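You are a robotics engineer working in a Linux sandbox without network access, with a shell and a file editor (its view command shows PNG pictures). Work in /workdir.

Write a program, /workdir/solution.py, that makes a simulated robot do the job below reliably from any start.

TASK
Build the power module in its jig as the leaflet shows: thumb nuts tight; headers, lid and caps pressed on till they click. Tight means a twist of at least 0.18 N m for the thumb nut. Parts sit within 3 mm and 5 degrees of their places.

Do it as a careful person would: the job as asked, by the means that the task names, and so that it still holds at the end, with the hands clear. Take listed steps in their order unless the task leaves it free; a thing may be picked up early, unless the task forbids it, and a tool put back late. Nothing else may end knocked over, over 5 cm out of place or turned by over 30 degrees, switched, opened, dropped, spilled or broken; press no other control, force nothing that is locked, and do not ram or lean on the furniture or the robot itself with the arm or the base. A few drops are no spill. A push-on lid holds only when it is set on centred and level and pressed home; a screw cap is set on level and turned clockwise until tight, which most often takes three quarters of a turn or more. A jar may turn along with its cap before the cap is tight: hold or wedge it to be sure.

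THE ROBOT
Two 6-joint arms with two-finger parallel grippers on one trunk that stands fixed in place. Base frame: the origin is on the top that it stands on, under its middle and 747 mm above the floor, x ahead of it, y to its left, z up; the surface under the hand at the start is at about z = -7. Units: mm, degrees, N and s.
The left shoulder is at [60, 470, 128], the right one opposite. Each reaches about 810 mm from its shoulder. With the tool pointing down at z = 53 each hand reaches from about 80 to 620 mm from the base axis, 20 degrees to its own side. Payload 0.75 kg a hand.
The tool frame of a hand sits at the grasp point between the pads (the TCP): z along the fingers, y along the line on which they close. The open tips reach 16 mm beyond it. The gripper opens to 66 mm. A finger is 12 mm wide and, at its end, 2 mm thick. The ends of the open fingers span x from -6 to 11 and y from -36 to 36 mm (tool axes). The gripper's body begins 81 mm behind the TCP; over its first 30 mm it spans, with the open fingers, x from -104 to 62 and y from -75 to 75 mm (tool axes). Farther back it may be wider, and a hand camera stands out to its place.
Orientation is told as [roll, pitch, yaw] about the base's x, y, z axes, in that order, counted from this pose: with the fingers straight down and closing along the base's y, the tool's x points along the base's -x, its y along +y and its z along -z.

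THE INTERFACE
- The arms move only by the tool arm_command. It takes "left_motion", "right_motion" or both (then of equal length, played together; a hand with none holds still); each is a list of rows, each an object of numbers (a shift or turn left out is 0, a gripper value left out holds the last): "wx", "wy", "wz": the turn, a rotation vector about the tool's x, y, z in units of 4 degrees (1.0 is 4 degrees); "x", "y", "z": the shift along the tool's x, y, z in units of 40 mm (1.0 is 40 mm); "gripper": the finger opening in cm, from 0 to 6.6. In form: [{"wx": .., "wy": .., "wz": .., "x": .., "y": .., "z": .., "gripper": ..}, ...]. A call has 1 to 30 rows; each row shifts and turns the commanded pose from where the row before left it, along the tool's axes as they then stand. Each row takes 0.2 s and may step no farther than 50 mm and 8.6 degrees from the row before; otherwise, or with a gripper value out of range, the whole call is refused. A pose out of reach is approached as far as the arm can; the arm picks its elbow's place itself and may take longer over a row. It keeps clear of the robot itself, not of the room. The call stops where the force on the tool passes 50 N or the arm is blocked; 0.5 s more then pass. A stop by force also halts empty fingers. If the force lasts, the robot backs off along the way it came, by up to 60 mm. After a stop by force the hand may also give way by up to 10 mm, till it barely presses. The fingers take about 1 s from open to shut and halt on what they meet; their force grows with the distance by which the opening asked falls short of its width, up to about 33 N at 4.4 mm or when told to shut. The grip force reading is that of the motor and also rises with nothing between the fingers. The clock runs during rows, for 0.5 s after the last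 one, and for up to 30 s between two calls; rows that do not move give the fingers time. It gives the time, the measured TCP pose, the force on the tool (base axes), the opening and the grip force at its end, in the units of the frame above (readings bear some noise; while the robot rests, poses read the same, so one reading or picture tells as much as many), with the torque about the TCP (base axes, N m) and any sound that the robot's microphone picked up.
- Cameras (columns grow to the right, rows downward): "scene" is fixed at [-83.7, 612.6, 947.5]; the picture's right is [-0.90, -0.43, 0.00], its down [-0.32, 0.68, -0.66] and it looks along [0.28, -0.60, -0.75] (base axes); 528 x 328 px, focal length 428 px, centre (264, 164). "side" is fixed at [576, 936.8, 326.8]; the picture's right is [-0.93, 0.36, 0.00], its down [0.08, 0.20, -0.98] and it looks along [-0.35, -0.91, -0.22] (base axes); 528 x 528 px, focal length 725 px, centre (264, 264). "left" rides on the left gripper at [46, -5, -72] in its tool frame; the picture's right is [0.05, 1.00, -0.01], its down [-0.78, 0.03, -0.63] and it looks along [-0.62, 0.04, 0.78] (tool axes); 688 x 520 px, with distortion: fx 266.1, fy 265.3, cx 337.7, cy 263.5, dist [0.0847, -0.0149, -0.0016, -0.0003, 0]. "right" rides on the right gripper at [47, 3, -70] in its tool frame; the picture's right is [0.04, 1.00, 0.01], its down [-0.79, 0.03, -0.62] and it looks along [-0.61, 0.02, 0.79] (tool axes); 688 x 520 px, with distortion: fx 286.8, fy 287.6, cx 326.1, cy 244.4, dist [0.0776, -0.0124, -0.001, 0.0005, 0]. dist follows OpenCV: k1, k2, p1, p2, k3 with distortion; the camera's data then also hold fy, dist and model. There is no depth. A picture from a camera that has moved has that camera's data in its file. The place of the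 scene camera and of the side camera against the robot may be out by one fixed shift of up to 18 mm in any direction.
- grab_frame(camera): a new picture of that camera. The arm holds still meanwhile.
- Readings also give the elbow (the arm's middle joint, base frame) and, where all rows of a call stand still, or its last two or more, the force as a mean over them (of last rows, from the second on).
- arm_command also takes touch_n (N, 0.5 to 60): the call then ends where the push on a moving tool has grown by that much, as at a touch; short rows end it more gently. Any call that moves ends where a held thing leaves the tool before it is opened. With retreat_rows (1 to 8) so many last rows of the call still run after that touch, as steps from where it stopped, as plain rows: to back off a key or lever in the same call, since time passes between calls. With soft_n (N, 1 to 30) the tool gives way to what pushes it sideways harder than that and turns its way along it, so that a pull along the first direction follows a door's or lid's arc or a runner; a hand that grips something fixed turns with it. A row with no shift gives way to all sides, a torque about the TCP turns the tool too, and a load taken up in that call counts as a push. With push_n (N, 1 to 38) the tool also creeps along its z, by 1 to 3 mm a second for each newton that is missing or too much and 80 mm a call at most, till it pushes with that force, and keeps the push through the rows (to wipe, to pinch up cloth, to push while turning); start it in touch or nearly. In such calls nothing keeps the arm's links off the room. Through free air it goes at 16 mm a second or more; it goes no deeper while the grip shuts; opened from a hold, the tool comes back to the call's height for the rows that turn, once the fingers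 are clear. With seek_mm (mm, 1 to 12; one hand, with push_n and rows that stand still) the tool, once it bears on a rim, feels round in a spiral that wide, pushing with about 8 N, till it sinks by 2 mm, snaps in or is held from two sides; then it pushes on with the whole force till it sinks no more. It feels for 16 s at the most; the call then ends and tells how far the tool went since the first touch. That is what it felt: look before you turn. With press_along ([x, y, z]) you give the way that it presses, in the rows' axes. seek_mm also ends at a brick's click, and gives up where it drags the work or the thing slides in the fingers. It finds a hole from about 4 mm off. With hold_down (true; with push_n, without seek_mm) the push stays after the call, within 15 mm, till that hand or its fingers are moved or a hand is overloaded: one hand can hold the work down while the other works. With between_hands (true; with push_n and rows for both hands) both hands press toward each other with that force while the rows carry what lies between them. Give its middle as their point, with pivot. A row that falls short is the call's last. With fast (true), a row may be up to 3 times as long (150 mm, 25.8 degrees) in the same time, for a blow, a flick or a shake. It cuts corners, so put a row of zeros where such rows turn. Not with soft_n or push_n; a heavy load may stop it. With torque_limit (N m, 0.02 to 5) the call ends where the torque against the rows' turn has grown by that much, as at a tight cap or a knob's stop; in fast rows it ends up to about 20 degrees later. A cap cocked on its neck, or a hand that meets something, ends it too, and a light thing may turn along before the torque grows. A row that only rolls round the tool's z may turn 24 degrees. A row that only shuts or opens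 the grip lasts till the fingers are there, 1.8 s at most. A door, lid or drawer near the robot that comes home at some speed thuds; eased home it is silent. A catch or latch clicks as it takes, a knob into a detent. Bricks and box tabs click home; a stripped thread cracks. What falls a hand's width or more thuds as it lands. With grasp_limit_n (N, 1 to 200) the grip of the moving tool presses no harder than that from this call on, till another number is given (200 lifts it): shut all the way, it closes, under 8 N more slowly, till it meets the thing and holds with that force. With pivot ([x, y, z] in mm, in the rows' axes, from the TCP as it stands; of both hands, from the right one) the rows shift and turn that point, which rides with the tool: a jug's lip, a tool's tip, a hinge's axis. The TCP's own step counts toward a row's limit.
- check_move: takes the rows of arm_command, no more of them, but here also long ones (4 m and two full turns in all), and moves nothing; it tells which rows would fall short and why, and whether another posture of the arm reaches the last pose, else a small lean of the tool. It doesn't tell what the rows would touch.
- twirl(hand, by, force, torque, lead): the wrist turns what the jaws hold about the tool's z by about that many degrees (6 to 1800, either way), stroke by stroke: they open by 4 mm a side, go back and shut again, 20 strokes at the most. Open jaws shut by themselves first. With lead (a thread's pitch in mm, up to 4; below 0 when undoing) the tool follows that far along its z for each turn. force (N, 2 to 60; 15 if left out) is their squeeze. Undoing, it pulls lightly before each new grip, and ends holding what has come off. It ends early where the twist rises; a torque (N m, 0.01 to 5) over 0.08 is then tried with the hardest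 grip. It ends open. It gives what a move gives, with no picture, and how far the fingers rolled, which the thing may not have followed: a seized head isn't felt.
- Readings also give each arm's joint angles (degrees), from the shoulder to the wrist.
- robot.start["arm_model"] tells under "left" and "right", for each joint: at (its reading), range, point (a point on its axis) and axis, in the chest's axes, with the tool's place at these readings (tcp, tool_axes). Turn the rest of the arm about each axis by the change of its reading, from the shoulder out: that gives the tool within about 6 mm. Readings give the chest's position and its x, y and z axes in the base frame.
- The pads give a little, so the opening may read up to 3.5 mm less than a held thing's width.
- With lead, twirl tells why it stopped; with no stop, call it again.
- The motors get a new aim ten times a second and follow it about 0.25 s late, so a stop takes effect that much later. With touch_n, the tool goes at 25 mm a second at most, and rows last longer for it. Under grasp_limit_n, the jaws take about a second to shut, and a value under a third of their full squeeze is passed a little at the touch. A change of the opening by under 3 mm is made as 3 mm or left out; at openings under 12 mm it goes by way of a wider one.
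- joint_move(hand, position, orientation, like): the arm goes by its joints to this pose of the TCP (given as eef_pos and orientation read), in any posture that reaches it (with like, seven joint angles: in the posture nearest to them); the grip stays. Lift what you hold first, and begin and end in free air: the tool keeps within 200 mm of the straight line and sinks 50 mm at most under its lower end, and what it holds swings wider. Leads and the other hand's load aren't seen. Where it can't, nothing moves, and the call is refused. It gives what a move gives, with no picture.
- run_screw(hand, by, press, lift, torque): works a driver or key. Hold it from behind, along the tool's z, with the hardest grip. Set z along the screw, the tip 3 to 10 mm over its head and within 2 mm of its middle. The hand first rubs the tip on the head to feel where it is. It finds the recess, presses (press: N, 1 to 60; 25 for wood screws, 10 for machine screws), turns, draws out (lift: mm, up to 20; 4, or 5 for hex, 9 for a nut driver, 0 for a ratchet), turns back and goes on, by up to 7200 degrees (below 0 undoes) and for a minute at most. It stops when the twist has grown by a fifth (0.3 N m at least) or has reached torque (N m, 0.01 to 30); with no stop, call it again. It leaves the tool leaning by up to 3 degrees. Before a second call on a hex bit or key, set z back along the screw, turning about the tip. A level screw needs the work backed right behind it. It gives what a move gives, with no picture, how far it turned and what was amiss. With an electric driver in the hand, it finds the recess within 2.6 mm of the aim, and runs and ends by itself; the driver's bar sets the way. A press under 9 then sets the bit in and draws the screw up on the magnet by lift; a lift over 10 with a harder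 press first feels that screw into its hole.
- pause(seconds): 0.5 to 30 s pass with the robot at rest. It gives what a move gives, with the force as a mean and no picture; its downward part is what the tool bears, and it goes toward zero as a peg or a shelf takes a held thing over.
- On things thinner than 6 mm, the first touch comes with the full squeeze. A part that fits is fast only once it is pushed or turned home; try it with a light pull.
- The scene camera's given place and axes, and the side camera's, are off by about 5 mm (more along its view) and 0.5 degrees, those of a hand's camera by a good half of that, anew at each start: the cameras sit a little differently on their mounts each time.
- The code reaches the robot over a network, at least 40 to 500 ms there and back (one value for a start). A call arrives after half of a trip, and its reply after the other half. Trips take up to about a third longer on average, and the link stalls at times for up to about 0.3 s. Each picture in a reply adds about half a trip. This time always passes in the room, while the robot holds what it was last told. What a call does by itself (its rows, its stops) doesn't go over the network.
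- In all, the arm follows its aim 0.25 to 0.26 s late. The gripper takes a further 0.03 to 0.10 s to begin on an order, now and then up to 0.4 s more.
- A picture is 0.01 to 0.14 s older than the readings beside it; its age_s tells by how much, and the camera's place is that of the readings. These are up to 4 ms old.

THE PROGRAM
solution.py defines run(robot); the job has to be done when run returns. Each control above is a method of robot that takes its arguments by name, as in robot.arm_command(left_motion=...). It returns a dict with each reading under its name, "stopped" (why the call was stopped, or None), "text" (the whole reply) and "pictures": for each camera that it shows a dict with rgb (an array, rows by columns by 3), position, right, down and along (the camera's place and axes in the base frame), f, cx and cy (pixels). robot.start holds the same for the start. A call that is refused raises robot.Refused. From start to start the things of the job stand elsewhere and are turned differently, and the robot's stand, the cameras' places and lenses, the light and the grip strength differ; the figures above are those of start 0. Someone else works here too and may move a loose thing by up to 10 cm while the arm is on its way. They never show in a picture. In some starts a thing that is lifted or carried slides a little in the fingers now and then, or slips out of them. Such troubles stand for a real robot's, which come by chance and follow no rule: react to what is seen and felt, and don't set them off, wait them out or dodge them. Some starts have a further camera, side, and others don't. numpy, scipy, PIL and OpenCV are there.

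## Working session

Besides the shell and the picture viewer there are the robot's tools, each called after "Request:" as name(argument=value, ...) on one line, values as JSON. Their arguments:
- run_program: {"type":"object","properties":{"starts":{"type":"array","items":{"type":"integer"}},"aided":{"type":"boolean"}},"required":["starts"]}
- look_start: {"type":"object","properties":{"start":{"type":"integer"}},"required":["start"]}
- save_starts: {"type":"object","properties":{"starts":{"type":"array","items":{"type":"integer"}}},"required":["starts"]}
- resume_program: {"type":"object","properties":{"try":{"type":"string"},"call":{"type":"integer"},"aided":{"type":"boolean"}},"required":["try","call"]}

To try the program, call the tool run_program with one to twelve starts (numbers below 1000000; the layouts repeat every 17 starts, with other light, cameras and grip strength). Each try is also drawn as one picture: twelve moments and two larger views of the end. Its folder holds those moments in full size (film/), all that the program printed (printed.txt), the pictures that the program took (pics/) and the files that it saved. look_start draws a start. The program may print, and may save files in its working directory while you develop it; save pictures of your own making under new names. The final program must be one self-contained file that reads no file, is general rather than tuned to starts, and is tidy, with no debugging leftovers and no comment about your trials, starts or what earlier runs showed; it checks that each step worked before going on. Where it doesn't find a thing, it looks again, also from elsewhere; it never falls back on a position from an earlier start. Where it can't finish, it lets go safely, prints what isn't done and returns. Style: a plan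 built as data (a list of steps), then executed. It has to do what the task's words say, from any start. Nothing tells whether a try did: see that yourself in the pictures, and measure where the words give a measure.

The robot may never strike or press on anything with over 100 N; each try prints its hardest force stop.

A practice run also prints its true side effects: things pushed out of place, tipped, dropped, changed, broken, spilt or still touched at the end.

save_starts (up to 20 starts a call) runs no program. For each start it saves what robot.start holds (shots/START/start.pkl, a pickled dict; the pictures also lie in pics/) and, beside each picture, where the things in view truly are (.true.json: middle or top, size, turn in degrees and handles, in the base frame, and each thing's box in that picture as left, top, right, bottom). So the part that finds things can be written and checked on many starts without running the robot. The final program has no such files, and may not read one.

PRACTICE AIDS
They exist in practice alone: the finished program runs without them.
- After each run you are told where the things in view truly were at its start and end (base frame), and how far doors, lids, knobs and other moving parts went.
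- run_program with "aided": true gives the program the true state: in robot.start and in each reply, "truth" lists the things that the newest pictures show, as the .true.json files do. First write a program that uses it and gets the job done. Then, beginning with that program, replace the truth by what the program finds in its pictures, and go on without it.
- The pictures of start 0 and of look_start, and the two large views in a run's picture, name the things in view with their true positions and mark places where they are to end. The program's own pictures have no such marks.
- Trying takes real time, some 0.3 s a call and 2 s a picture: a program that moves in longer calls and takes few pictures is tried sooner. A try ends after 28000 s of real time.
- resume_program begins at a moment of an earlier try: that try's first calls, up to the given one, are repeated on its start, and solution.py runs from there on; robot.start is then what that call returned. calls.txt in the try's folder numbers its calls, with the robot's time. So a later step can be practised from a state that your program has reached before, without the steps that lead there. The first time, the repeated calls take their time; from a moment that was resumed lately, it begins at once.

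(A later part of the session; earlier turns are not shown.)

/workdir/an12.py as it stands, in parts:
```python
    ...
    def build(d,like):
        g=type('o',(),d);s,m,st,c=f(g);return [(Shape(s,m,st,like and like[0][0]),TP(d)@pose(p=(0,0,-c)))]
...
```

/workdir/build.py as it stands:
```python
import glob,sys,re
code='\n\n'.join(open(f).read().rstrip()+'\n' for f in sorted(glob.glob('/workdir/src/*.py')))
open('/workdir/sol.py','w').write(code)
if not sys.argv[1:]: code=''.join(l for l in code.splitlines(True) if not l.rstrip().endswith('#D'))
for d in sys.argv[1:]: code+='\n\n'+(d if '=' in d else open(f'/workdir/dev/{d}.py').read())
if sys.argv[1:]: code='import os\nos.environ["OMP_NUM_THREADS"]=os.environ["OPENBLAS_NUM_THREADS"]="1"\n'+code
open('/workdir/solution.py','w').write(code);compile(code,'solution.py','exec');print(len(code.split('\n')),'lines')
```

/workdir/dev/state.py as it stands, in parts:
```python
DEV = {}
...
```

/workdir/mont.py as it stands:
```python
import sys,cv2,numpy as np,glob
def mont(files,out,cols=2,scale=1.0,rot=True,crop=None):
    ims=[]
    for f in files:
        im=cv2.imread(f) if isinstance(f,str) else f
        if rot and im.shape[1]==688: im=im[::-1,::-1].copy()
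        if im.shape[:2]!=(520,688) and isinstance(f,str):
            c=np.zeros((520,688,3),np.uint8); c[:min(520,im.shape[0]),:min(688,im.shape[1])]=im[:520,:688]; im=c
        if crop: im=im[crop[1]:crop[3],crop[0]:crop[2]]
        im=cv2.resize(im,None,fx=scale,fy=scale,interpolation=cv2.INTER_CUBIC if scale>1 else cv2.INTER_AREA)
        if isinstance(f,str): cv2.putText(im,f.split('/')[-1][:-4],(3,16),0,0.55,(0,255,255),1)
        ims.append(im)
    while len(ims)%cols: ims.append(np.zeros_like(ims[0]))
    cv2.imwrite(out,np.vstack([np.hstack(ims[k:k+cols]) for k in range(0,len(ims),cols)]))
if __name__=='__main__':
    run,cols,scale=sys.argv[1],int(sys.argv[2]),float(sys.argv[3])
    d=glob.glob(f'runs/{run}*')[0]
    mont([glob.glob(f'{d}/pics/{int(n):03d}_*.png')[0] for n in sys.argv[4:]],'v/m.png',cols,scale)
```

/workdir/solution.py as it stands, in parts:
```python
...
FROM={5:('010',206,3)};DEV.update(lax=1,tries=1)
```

```bash
cd /workdir
grep -v -e "^    down" -e "align" -e STATE runs/014_start5/out.txt | grep -v -E "^(left_|right_|chest)" | cut -c1-150 | head -150
```

```text
== 3 tighten nut (72, 0, 10)
   #214 twirl: fingers rolled: 150.0 | strokes: 2 | stopped: the grip shut on nothing
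the right arm stopped: the grip shut on nothing
RES twirl clock: 409.6
fingers rolled: 150.0
strokes: 2
stopped: the grip shut on nothing [ -2.66   7.69 -17.59]
  seat nut #222 0.68 154 [-0.19  1.03  4.61  1.07  0.02  0.  ]
== 4 set_in nut (-72, 0, 10)
  inspect nut #226 0.83 2 [-0.03 -0.25 -0.34 -0.44 -0.7  -0.  ]
  grasp right 12.4 True leans [40, 53] [ 310.76 -293.02   16.4 ] [250.07  53.42  33.86]
  last look #229 0.75 [ 0.31  0.28  0.13 -0.21  0.69 -0.  ]
  gripped #234 24.8 of 26.0 22.1 [-0.91  0.61  0.28 -0.09 -0.29 -1.1 ]
  in hand #237 0.84 78 [ 0.59  0.06 -1.27] [-0.   -2.19  0.  ]
  in hand #244 0.79 78 [ 0.03 -0.   -0.11] [ 0.15  0.16 -0.19]
    at #244 [ 0.33  0.28 12.36  0.54 -0.08  0.  ] [0.9, 2.1, 2.8]
    at #245 [ 0.95  0.65  5.27  0.38 -0.22  0.04] [0.2, -1.3, 5.7]
    at #246 [0.63 0.54 5.2  0.26 0.27 0.04] [0.0, -6.2, 10.4]
   #247 arm_command: the right tool went since the first touch: [-0.5, 0.3, -2.6]
  in hand #249 0.82 78 [-1.14  0.06 -2.3 ] [-0.39  0.34  0.47]
    at #249 [ 0.04  0.55  5.18 -0.24  2.27  0.  ] [-1.2, -1.6, -2.1]
    at #250 [-0.1   0.64  5.29  0.11  2.47  0.35] [-0.5, -2.6, 0.4]
   #251 arm_command: the right tool went since the first touch: [-0.3, -0.1, -1.4]
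  in hand #253 0.82 53 [-0.15  0.4  -2.16] [-0.94  1.32  1.2 ]
    at #253 [ 0.28  0.37  5.57 -0.55  3.97 -0.  ] [-2.6, -4.0, -2.4]
  seat nut #261 0.75 149 [-0.35  0.17  5.08 -0.31 -0.05 -0.  ]
== 5 tighten nut (-72, 0, 10)
   #271 twirl: fingers rolled: 163.0 | strokes: 5 | stopped: the arm has no room for the strokes
the left arm stopped: the arm has no room for the strokes
RES twirl clock: 560.4
fingers rolled: 163.0
strokes: 5
stopped: the arm has no room for the strokes [ 0.09 -0.03 -0.51]
  seat nut #279 0.62 154 [-0.65 -0.17  4.36 -0.44  1.11 -0.  ]
== 6 set_in substrate (-34.5, 6.5, 4)
  inspect substrate #284 0.0 2 [-0.51  1.54  0.88 -4.5   0.5   0.28]
  spot warm [ 148.02 -106.42    7.93] substrate 0.78
substrate: the substrate is not where it was
RES #284 set_in substrate the substrate is not where it was
  inspect substrate #289 0.81 2 [-0.34  0.19 -0.26 -0.08 -0.04  0.09]
  grasp right 4.7 True leans [0, 0] [ 148.28 -102.93   15.61] [264.72  19.15  25.98]
  last look #291 0.87 [ 0.2  -0.43 -0.12  0.1   0.13 -0.16]
  gripped #298 10.7 of 11.6 23.1 [ 0.65  0.78  2.09 -0.31  0.3  -0.3 ]
  in hand #301 0.86 53 [-1.1  -0.23 -0.12] [ 0.41 -0.38  0.15]
  in hand #310 0.86 52 [-0.21 -0.05  0.63] [0.05 0.45 0.22]
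    at #310 [-0.46  0.05 17.68  0.47  0.15 -0.54] [0.3, 1.5, 2.3]
    at #311 [-0.38  0.22 10.59  0.37  0.12 -0.43] [-0.3, 2.1, 2.3]
    at #312 [-0.33  0.45  3.89  0.36  0.12 -0.42] [1.2, 2.2, 2.9]
    at #313 [-0.68  0.9  -0.52  0.44  0.24 -0.51] [2.2, 4.5, 6.0]
  seat substrate #321 0.92 44 [ 0.26  1.19  0.66  0.21 -0.28 -0.04]
== 7 set_in substrate (0.0, 6.5, 4)
  inspect substrate #325 0.81 2 [-0.3   0.01 -0.32 -0.06 -0.06 -0.19]
  grasp right 4.7 True leans [0, 0] [ 445.83 -243.14   21.71] [273.63 -13.62  25.98]
  last look #327 0.84 [ 0.11 -0.2  -0.43 -0.2  -0.1   0.2 ]
  gripped #334 10.4 of 11.6 23.3 [-0.16  0.33  0.9   0.   -0.1  -0.  ]
  in hand #337 0.88 57 [-0.18 -0.18 -0.4 ] [0.07 0.03 0.37]
  in hand #346 0.88 57 [-0.17  0.    0.45] [-0.09  0.21 -0.01]
    at #346 [ 0.11  0.23 17.49  0.23 -0.02  0.01] [0.6, 0.8, 2.9]
    at #347 [-0.58  1.5  14.37  0.53  0.28  0.02] [0.1, 2.5, 7.7]
   #348 arm_command: the right tool went since the first touch: [1.1, 0.7, -13.7] | stopped in row 2 (right hand): it sank and bears again, or is held
  in hand #350 0.66 61 [-1.64  0.99 -5.27] [ -2.83 -13.36  -0.01]
    at #350 [  0.88  -2.78   6.51 -12.72  -2.63  -0.01] [-3.7, -5.9, -3.3]
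    at #351 [  0.78  -2.75   6.81 -12.72  -2.63  -0.01] [-2.5, -4.9, 3.3]
   #352 arm_command: the right tool went since the first touch: [-4.0, -1.1, -3.6]
  in hand #354 0.63 54 [ 2.34  0.33 -4.19] [-0.47 -2.8   0.06]
    at #354 [  0.53  -3.18   6.69 -13.7   -1.85  -0.44] [-1.0, -4.8, -3.2]
  seat substrate #362 0.85 60 [-0.81 -0.23  0.49 -0.59 -0.26  0.28]
== 8 set_in substrate (34.5, 6.5, 4)
  inspect substrate #366 0.83 2 [ 0.03 -0.2  -0.45  0.03 -0.08 -0.15]
  grasp right 4.6 True leans [0, 0] [ 456.12 -386.4    15.97] [282.54 -46.39  25.98]
  last look #368 0.86 [-0.22 -0.35 -0.35 -0.13 -0.11  0.12]
  gripped #375 10.7 of 11.6 22.4 [ 1.41  0.12  2.49 -0.21  0.6  -0.09]
  in hand #378 0.85 54 [-0.75  0.01  0.26] [ 0.15 -0.33 -0.75]
  in hand #385 0.86 54 [ 0.   -0.09  0.07] [0.02 0.02 0.22]
    at #385 [-0.56  0.27 17.96  0.04 -0.01 -0.25] [0.5, 1.7, 3.4]
    at #386 [ 0.17 -0.42 10.27  0.03 -0.   -0.23] [0.2, 0.6, 1.8]
    at #387 [-0.21  0.08  3.95  0.15  0.07 -0.22] [0.3, 1.0, 3.7]
    at #388 [-1.02  0.62  0.33  0.18  0.17 -0.21] [1.4, 2.5, 5.4]
  seat substrate #396 0.89 60 [-0.37  0.2   0.33  0.02 -0.15  0.13]
== 9 set_in blue header (-34.5, -20.4, 12)
  inspect blue header #400 0.86 2 [-0.03 -0.23  0.02 -0.28 -0.15  0.43]
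  grasp right 16.0 False leans [37, 53] [ 182.12 -406.42    2.21] [ 325.   -200.      3.33]
  last look #402 0.86 [ 0.18 -0.27  0.2  -0.8   0.07  0.39]
  gripped #409 16.6 of 17.8 21.7 [ 0.18 -3.78  0.2   0.15  0.01 -0.09]
  in hand #412 0.97 34 [ 0.23 -0.04 -0.04] [-0.04  0.58 -0.17]
  set down #417 [ 0.2  -0.29  0.4  -0.3   0.29  0.44]
  inspect blue header #425 0.88 2 [-0.05  0.13 -0.03  0.25 -0.27 -0.48]
  grasp right 4.0 True leans [0, 0] [ 325.14 -199.85   16.54] [239.17  12.2   36.81]
  last look #427 0.78 [-0.95  0.11  1.46  0.17  1.09 -0.07]
  gripped #434 6.7 of 7.8 29.2 [-0.51 -0.21  0.69  0.1  -0.1  -0.  ]
  in hand #437 0.83 34 [ 2.44  0.49 -7.48] [ 1.24 -2.77  2.25]
  in hand #446 0.8 40 [1.33 0.02 1.89] [ 0.79  8.01 -0.49]
  in hand #447 0.82 40 [-0.13 -0.01  0.23] [ 0.09  0.09 -0.04]
  in hand #456 0.82 40 [ 2.05  0.61 -2.94] [-0.33  2.56  0.65]
  in hand #457 0.84 40 [ 0.04  0.02 -0.07] [-0.07 -0.02 -0.05]
  in hand #466 0.77 39 [-1.13 -0.11  0.71] [-0.81 -1.96 -0.35]
blue header: the blue header does not go into its seat
RES #466 set_in blue header the blue header does not go into its seat
  in hand #470 0.91 38 [-3.97 -0.98  4.53] [ 0.1  -6.65 -0.62]
  set down #475 [ 0.68  1.37  0.83  0.14  0.13 -0.33]
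  inspect blue header #483 0.94 2 [ 0.99  0.82 -0.42 -0.04 -0.31  1.33]
  grasp right 4.5 True leans [7, 8] [ 327.3  -201.48   16.95] [239.17  12.2   36.81]
  last look #485 0.96 [-0.53 -0.36  0.47 -0.65  0.65 -0.24]
  gripped #492 6.7 of 7.8 25.7 [-0.41 -0.21  0.85  0.    0.   -0.  ]
  in hand #495 0.7 38 [ 2.14  0.52 -3.03] [1.75 4.19 1.25]
  in hand #504 0.73 40 [ 0.25  0.24 -0.51] [-3.3  -0.06  0.19]
  in hand #505 0.74 40 [ 0.24  0.12 -0.26] [-0.48  0.4  -0.24]
  in hand #514 0.78 38 [ 0.15 -0.26 -0.15] [ 2.39  1.48 -0.16]
    at #514 [-0.98 -0.85 11.6  -2.42  1.53  0.23] [0.4, 3.1, 9.2]
    at #515 [-1.07 -0.81 11.53 -2.32  1.73  0.23] [0.4, 1.8, 17.1]
   #516 arm_command: the right tool went since the first touch: [0.4, 1.1, -0.1]
  in hand #518 0.76 38 [ 0.24 -0.05 -0.46] [ 0.9   0.31 -0.18]
    at #518 [-2.57 -0.09 13.11 -3.37  1.88 -0.66] [-2.4, -6.8, -2.8]
    at #519 [-5.25  2.1  13.57 -2.87  2.57 -0.66] [1.6, 3.5, 1.5]
   #520 arm_command: the right tool went since the first touch: [-1.5, -4.1, -8.4] | heard: snap | stopped in row 2 (right hand): it sank and bears ag
  in hand #522 0.6 41 [ 0.39  0.22 -0.56] [-1.62  1.31  0.44]
    at #522 [-4.99  2.18  4.76 -0.47  5.3  -1.23] [-1.8, -6.5, -3.1]
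  seat blue header #530 0.84 128 [-0.73  1.3   0.57 -0.45 -0.14 -0.  ]
== 10 press_home blue header (-34.5, -20.4, 12)
    press #541 [ 1.21 -0.55 -0.24] [0.6, 5.6, 18.1]
    press #542 [ 1.01 -0.55 -0.24] [-4.0, -7.4, 19.0]
    press #543 [ 0.92 -0.45 -0.34] [-0.9, -1.1, 28.7]
    press #544 [ 0.82 -0.45 -0.35] [3.7, 11.0, 38.7]
    press #545 [ 0.73 -0.43 -0.35] [-0.6, -0.2, 42.0]
    press #546 [ 0.53 -0.63 -0.35] [1.8, 3.7, 47.2]
  seat blue header #553 0.88 118 [-0.29  1.77  0.3   1.47 -0.53 -0.61]
== 11 set_in yellow header (0.0, -20.4, 12)
  inspect yellow header #557 0.95 2 [-0.14  0.3  -0.02  0.14  0.03 -0.5 ]
  grasp right 18.1 False leans [12, 15] [ 499.98 -219.      6.8 ] [343.58  38.88   1.82]
  last look #559 0.97 [ 0.02  0.36 -0.42  0.14  0.39  0.22]
  gripped #564 16.6 of 17.8 23.4 [-0.43 -0.17  0.44  0.   -0.12 -0.08]
  in hand #567 0.9 41 [-0.58 -0.19 -0.28] [-0.33  0.11 -0.2 ]
  set down #570 [ 0.47 -0.4  -0.1  -0.21  0.12 -0.06]
  inspect yellow header #578 0.93 2 [ 0.14  0.49  0.06  0.03 -0.37  0.1 ]
  grasp left 12.2 True leans [52, 38] [349.49  50.24   1.95] [248.08 -20.57  36.81]
  last look #580 0.98 [ 0.   -0.11  0.78 -0.2  -0.06  0.05]
  gripped #585 16.6 of 17.8 22.2 [-0.12  1.33 -0.01 -0.6  -0.19 -0.58]
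  in hand #588 0.99 22 [ 0.49  0.02 -1.19] [ 0.17  2.62 -0.55]
  in hand #595 0.97 22 [ 0.14  0.   -0.16] [-0.03  0.3  -0.18]
    at #595 [ 0.42 -0.18 10.03 -0.45  0.04  0.17] [0.2, -2.7, 2.6]
    at #596 [-0.9  -0.44  9.79 -1.27  0.51 -0.06] [-1.2, -4.0, 10.9]
   #597 arm_command: the left tool went since the first touch: [3.7, 1.8, -6.1] | stopped in row 2 (left hand): it sank and bears again, or is held fr
  in hand #599 0.98 22 [-1.06  0.09  1.07] [ 0.08 -3.03 -0.01]
    at #599 [-0.28 -3.24  2.37  2.28 -0.14 -1.45] [-0.7, 7.3, -3.1]
  seat yellow header #607 0.92 123 [ 0.08 -1.15  1.35 -0.43  0.01 -0.1 ]
== 12 press_home yellow header (0.0, -20.4, 12)
    press #614 [-1.21 -0.45  0.03] [3.1, -6.2, 15.4]
    press #615 [-2.16 -0.69  0.17] [1.1, -1.2, 19.8]
   #616 arm_command: heard: snap
    press #616 [-4.51 -1.06 -1.19] [-0.2, -2.5, 28.3]
```

View /workdir/runs/014_start5/film.png

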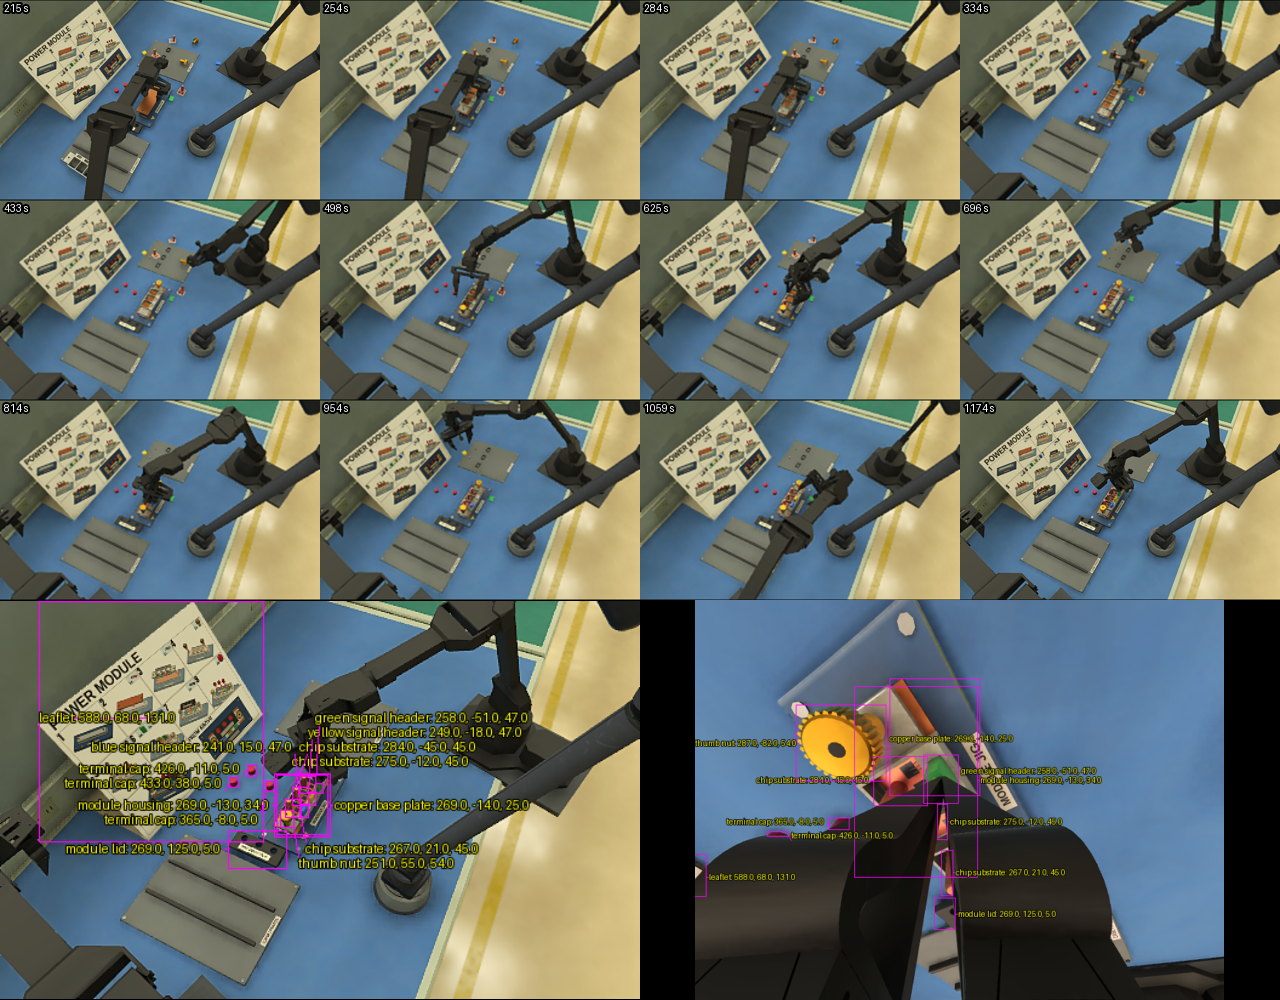

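```bash
cd /workdir; grep -v -e "^    down" -e "align" -e STATE runs/014_start5/out.txt | grep -v -E "^(left_|right_|chest)" | cut -c1-150 | sed -n '151,185p'; grep "^    down" runs/014_start5/out.txt | cut -c10-40 | paste - - - - | head -20; python3 - <<'E'
import glob,cv2
from mont import mont
F=[glob.glob('runs/014_start5/snaps/%04d*'%n)[0] for n in (237,253,261,279,301,346,350,362,412,437,446,495,514,522,553,567,588,599)]
mont([cv2.imread(f) for f in F],'v/m.png',6,1,False)
E
```

```text
    press #617 [-5.38 -1.33 -1.52] [0.0, -0.8, 31.6]
    press #618 [-6.2  -1.54 -1.7 ] [0.8, -3.1, 41.4]
    press #619 [-6.69 -1.74 -1.81] [-1.3, 1.9, 45.1]
  seat yellow header #626 0.8 119 [-0.5  -1.6   0.18 -1.6   0.29 -0.36]
== 13 set_in green header (34.5, -20.4, 12)
  inspect green header #632 0.87 2 [ 0.05 -0.2   0.13 -0.34  0.15  0.07]
  grasp right 16.8 False leans [1, 0] [220.57 -90.92   1.74] [ 193.58 -138.88    1.82]
  last look #634 0.87 [-0.1   0.07  0.1   0.34 -0.11 -0.67]
  gripped #639 24.4 of 25.7 22.4 [-0.22  1.96  2.3  -0.   -0.11 -0.4 ]
  in hand #642 0.8 62 [ 0.19 -0.06  0.04] [ 0.29 -0.26 -0.  ]
  set down #645 [-0.39 -0.16  0.58 -0.03  0.4  -0.05]
  inspect green header #653 0.83 2 [-0.07  0.28  0.64 -0.16 -0.1  -0.04]
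  grasp right 11.9 True leans [45, 45] [ 200.28 -151.26    1.98] [256.99 -53.34  36.81]
  last look #655 0.97 [ 0.28  0.    0.51 -0.04  0.03 -0.13]
  gripped #662 16.6 of 17.8 22.1 [ 1.49  0.24 -0.11  0.1  -0.31  0.49]
  in hand #665 0.93 25 [ 0.34 -0.18 -1.13] [ 0.32  1.5  -0.27]
  in hand #672 0.98 24 [ 0.16  0.07 -0.44] [ 0.62 -0.3   0.4 ]
    at #672 [-0.31  0.06 10.17  0.41 -0.65  0.18] [0.1, 1.2, 3.2]
    at #673 [ 0.15 -0.37  2.76  0.34 -0.2   0.57] [-0.1, 0.9, 4.5]
  seat green header #681 0.91 134 [-0.07 -0.39  1.28 -0.08 -0.28  0.17]
== 14 press_home green header (34.5, -20.4, 12)
    press #690 [-0.19  0.73  0.06] [-0.3, 0.7, 14.2]
    press #691 [-0.26  0.75 -0.04] [-2.3, -4.0, 19.1]
   #692 arm_command: heard: snap
    press #692 [-0.49  0.49 -1.03] [0.1, 1.0, 26.4]
    press #693 [-0.56  0.58 -1.03] [-0.5, -0.8, 31.6]
    press #694 [-0.76  0.58 -1.13] [2.3, 6.3, 43.9]
   #695 arm_command: stops so far: 1, the hardest at 53 N | stopped in row 3 (right hand): the force on the tool passed its limit at 53 N (the reading
green header: the right arm stopped: stopped in row 3 (right hand): the force on the tool passed its limit at 53 N (the readings are from after the st
RES #695 press_home green header the right arm stopped: stopped in row 3 (right hand): the force on the tool passed its limit at 53 N (the read
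   #696 joint_move: stops so far: 1, the hardest at 53 N
   #697 arm_command: stops so far: 1, the hardest at 53 N
   #698 arm_command: stops so far: 1, the hardest at 53 N
   #699 arm_command: stops so far: 1, the hardest at 53 N
   #700 arm_command: stops so far: 1, the hardest at 53 N
#211 [-0.07  2.19  0.55] [ 0.22	#213 [-0.12  0.15  0.27] [-0.  	#233 [ 0.35 -0.74 -0.14] [-0.02	#239 [1.12 1.02 1.29] [-0.08  0
#241 [0.43 0.45 0.39] [-0.1   0	#243 [0.09 0.   0.18] [ 0.03 -0	#268 [ 0.91 -0.62 -0.06] [ 0.09	#270 [-0.62 -0.77  0.12] [-0.13
#295 [-1.31  0.47  0.05] [ 0.22	#297 [ 1.28 -0.25  0.56] [-0.22	#303 [ 0.45  0.17 -0.76] [-0.05	#305 [0.42 0.04 0.82] [ 0.07 -0
#307 [-0.14  0.64  0.54] [ 0.07	#309 [-0.13  0.58  0.63] [ 0.05	#331 [-0.24 -1.22 -0.42] [-0.22	#333 [-0.52 -0.17  0.29] [ 0.02
#339 [-1.16  1.67  0.47] [ 0.26	#341 [ 0.89 -0.18 -0.09] [-0.05	#343 [ 0.05 -0.78 -0.08] [-0.09	#345 [0.31 0.24 0.1 ] [-0.04  0
#372 [-1.13  0.92 -0.6 ] [ 0.26	#374 [-0.01 -1.06  0.44] [-0.26	#380 [ 0.57 -0.52 -0.63] [-0.06	#382 [0.56 0.5  0.35] [-0.05  0
#384 [0.07 0.35 0.15] [ 0.02  0	#406 [-2.33 -0.37  0.53] [0.25 	#408 [-0.47 -0.11  0.63] [ 0.07	#414 [-0.01 -2.28 -2.21] [-0.29
#416 [-0.65 -0.37 -0.85] [0.11 	#431 [1.09 0.91 0.85] [ 0.04  0	#433 [0.18 0.19 0.47] [-0.1  -0	#439 [0.76 1.44 1.25] [-0.04 -0
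#441 [-1.04  1.53  5.52] [ 0.02	#443 [-0.17  1.34  4.73] [ 0.07	#445 [-0.26  1.78  4.54] [ 0.1 	#449 [-2.83  3.28  3.06] [ 0.39
#451 [0.86 0.64 1.78] [-0.05 -0	#453 [0.69 1.29 1.39] [-0.   -0	#455 [0.93 1.12 1.4 ] [-0.06 -0	#459 [-2.41  2.87  5.49] [ 0.31
#461 [1.78 2.48 3.76] [-0.13 -0	#463 [1.23 2.8  3.56] [ 0.01 -0	#465 [1.2  2.21 3.44] [ 0.01 -0	#472 [ 2.46 -3.56 -1.46] [-0.68
#474 [ 1.33 -0.83 -1.57] [-0.18	#489 [-0.12 -1.75 -3.37] [-0.05	#491 [ 0.02 -0.24  0.34] [-0.03	#497 [-0.31  1.22  0.93] [ 0.11
#499 [0.48 1.24 1.01] [-0.01 -0	#501 [ 0.86 -0.36  0.81] [-0.11	#503 [ 0.19  0.86 -0.1 ] [-0.03	#507 [-0.35  0.97  1.81] [ 0.08
#509 [-0.18 -0.15  1.72] [-0.02	#511 [-0.74  1.03  1.52] [ 0.03	#513 [-0.38  0.55  1.61] [ 0.03	#535 [-0.71 -0.79 -3.19] [ 0.18
#537 [ 2.12 -1.02 -1.61] [-0.27	#539 [ 1.24 -0.18 -0.83] [-0.11	#563 [ 0.26 -1.13 -0.14] [-0.09	#569 [-1.09  0.55  0.02] [ 0.14
#584 [ 0.52  0.64 -0.67] [ 0.06	#590 [-0.51 -0.36 -0.25] [-0.05	#592 [-0.56 -0.27  0.04] [ 0.02	#594 [-0.18  0.2   0.08] [-0.06
#612 [-0.   -0.21 -0.19] [-0.07	#638 [-0.45  0.06 -0.4 ] [ 0.06	#644 [-0.52 -1.1  -0.34] [ 0.11	#659 [ 1.96 -0.33 -0.69] [-0.23
#661 [-0.75  0.14  0.58] [ 0.17	#667 [ 0.51 -0.82  0.39] [-0.14	#669 [0.56 0.22 0.26] [ 0.04  0	#671 [ 0.42 -0.28 -0.12] [-0.11
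#686 [-0.9   0.63 -0.81] [-0.01	#688 [-0.04  0.21  0.9 ] [ 0.08	#703 [-0.11 -0.05 -0.6 ] [-0.  	
```

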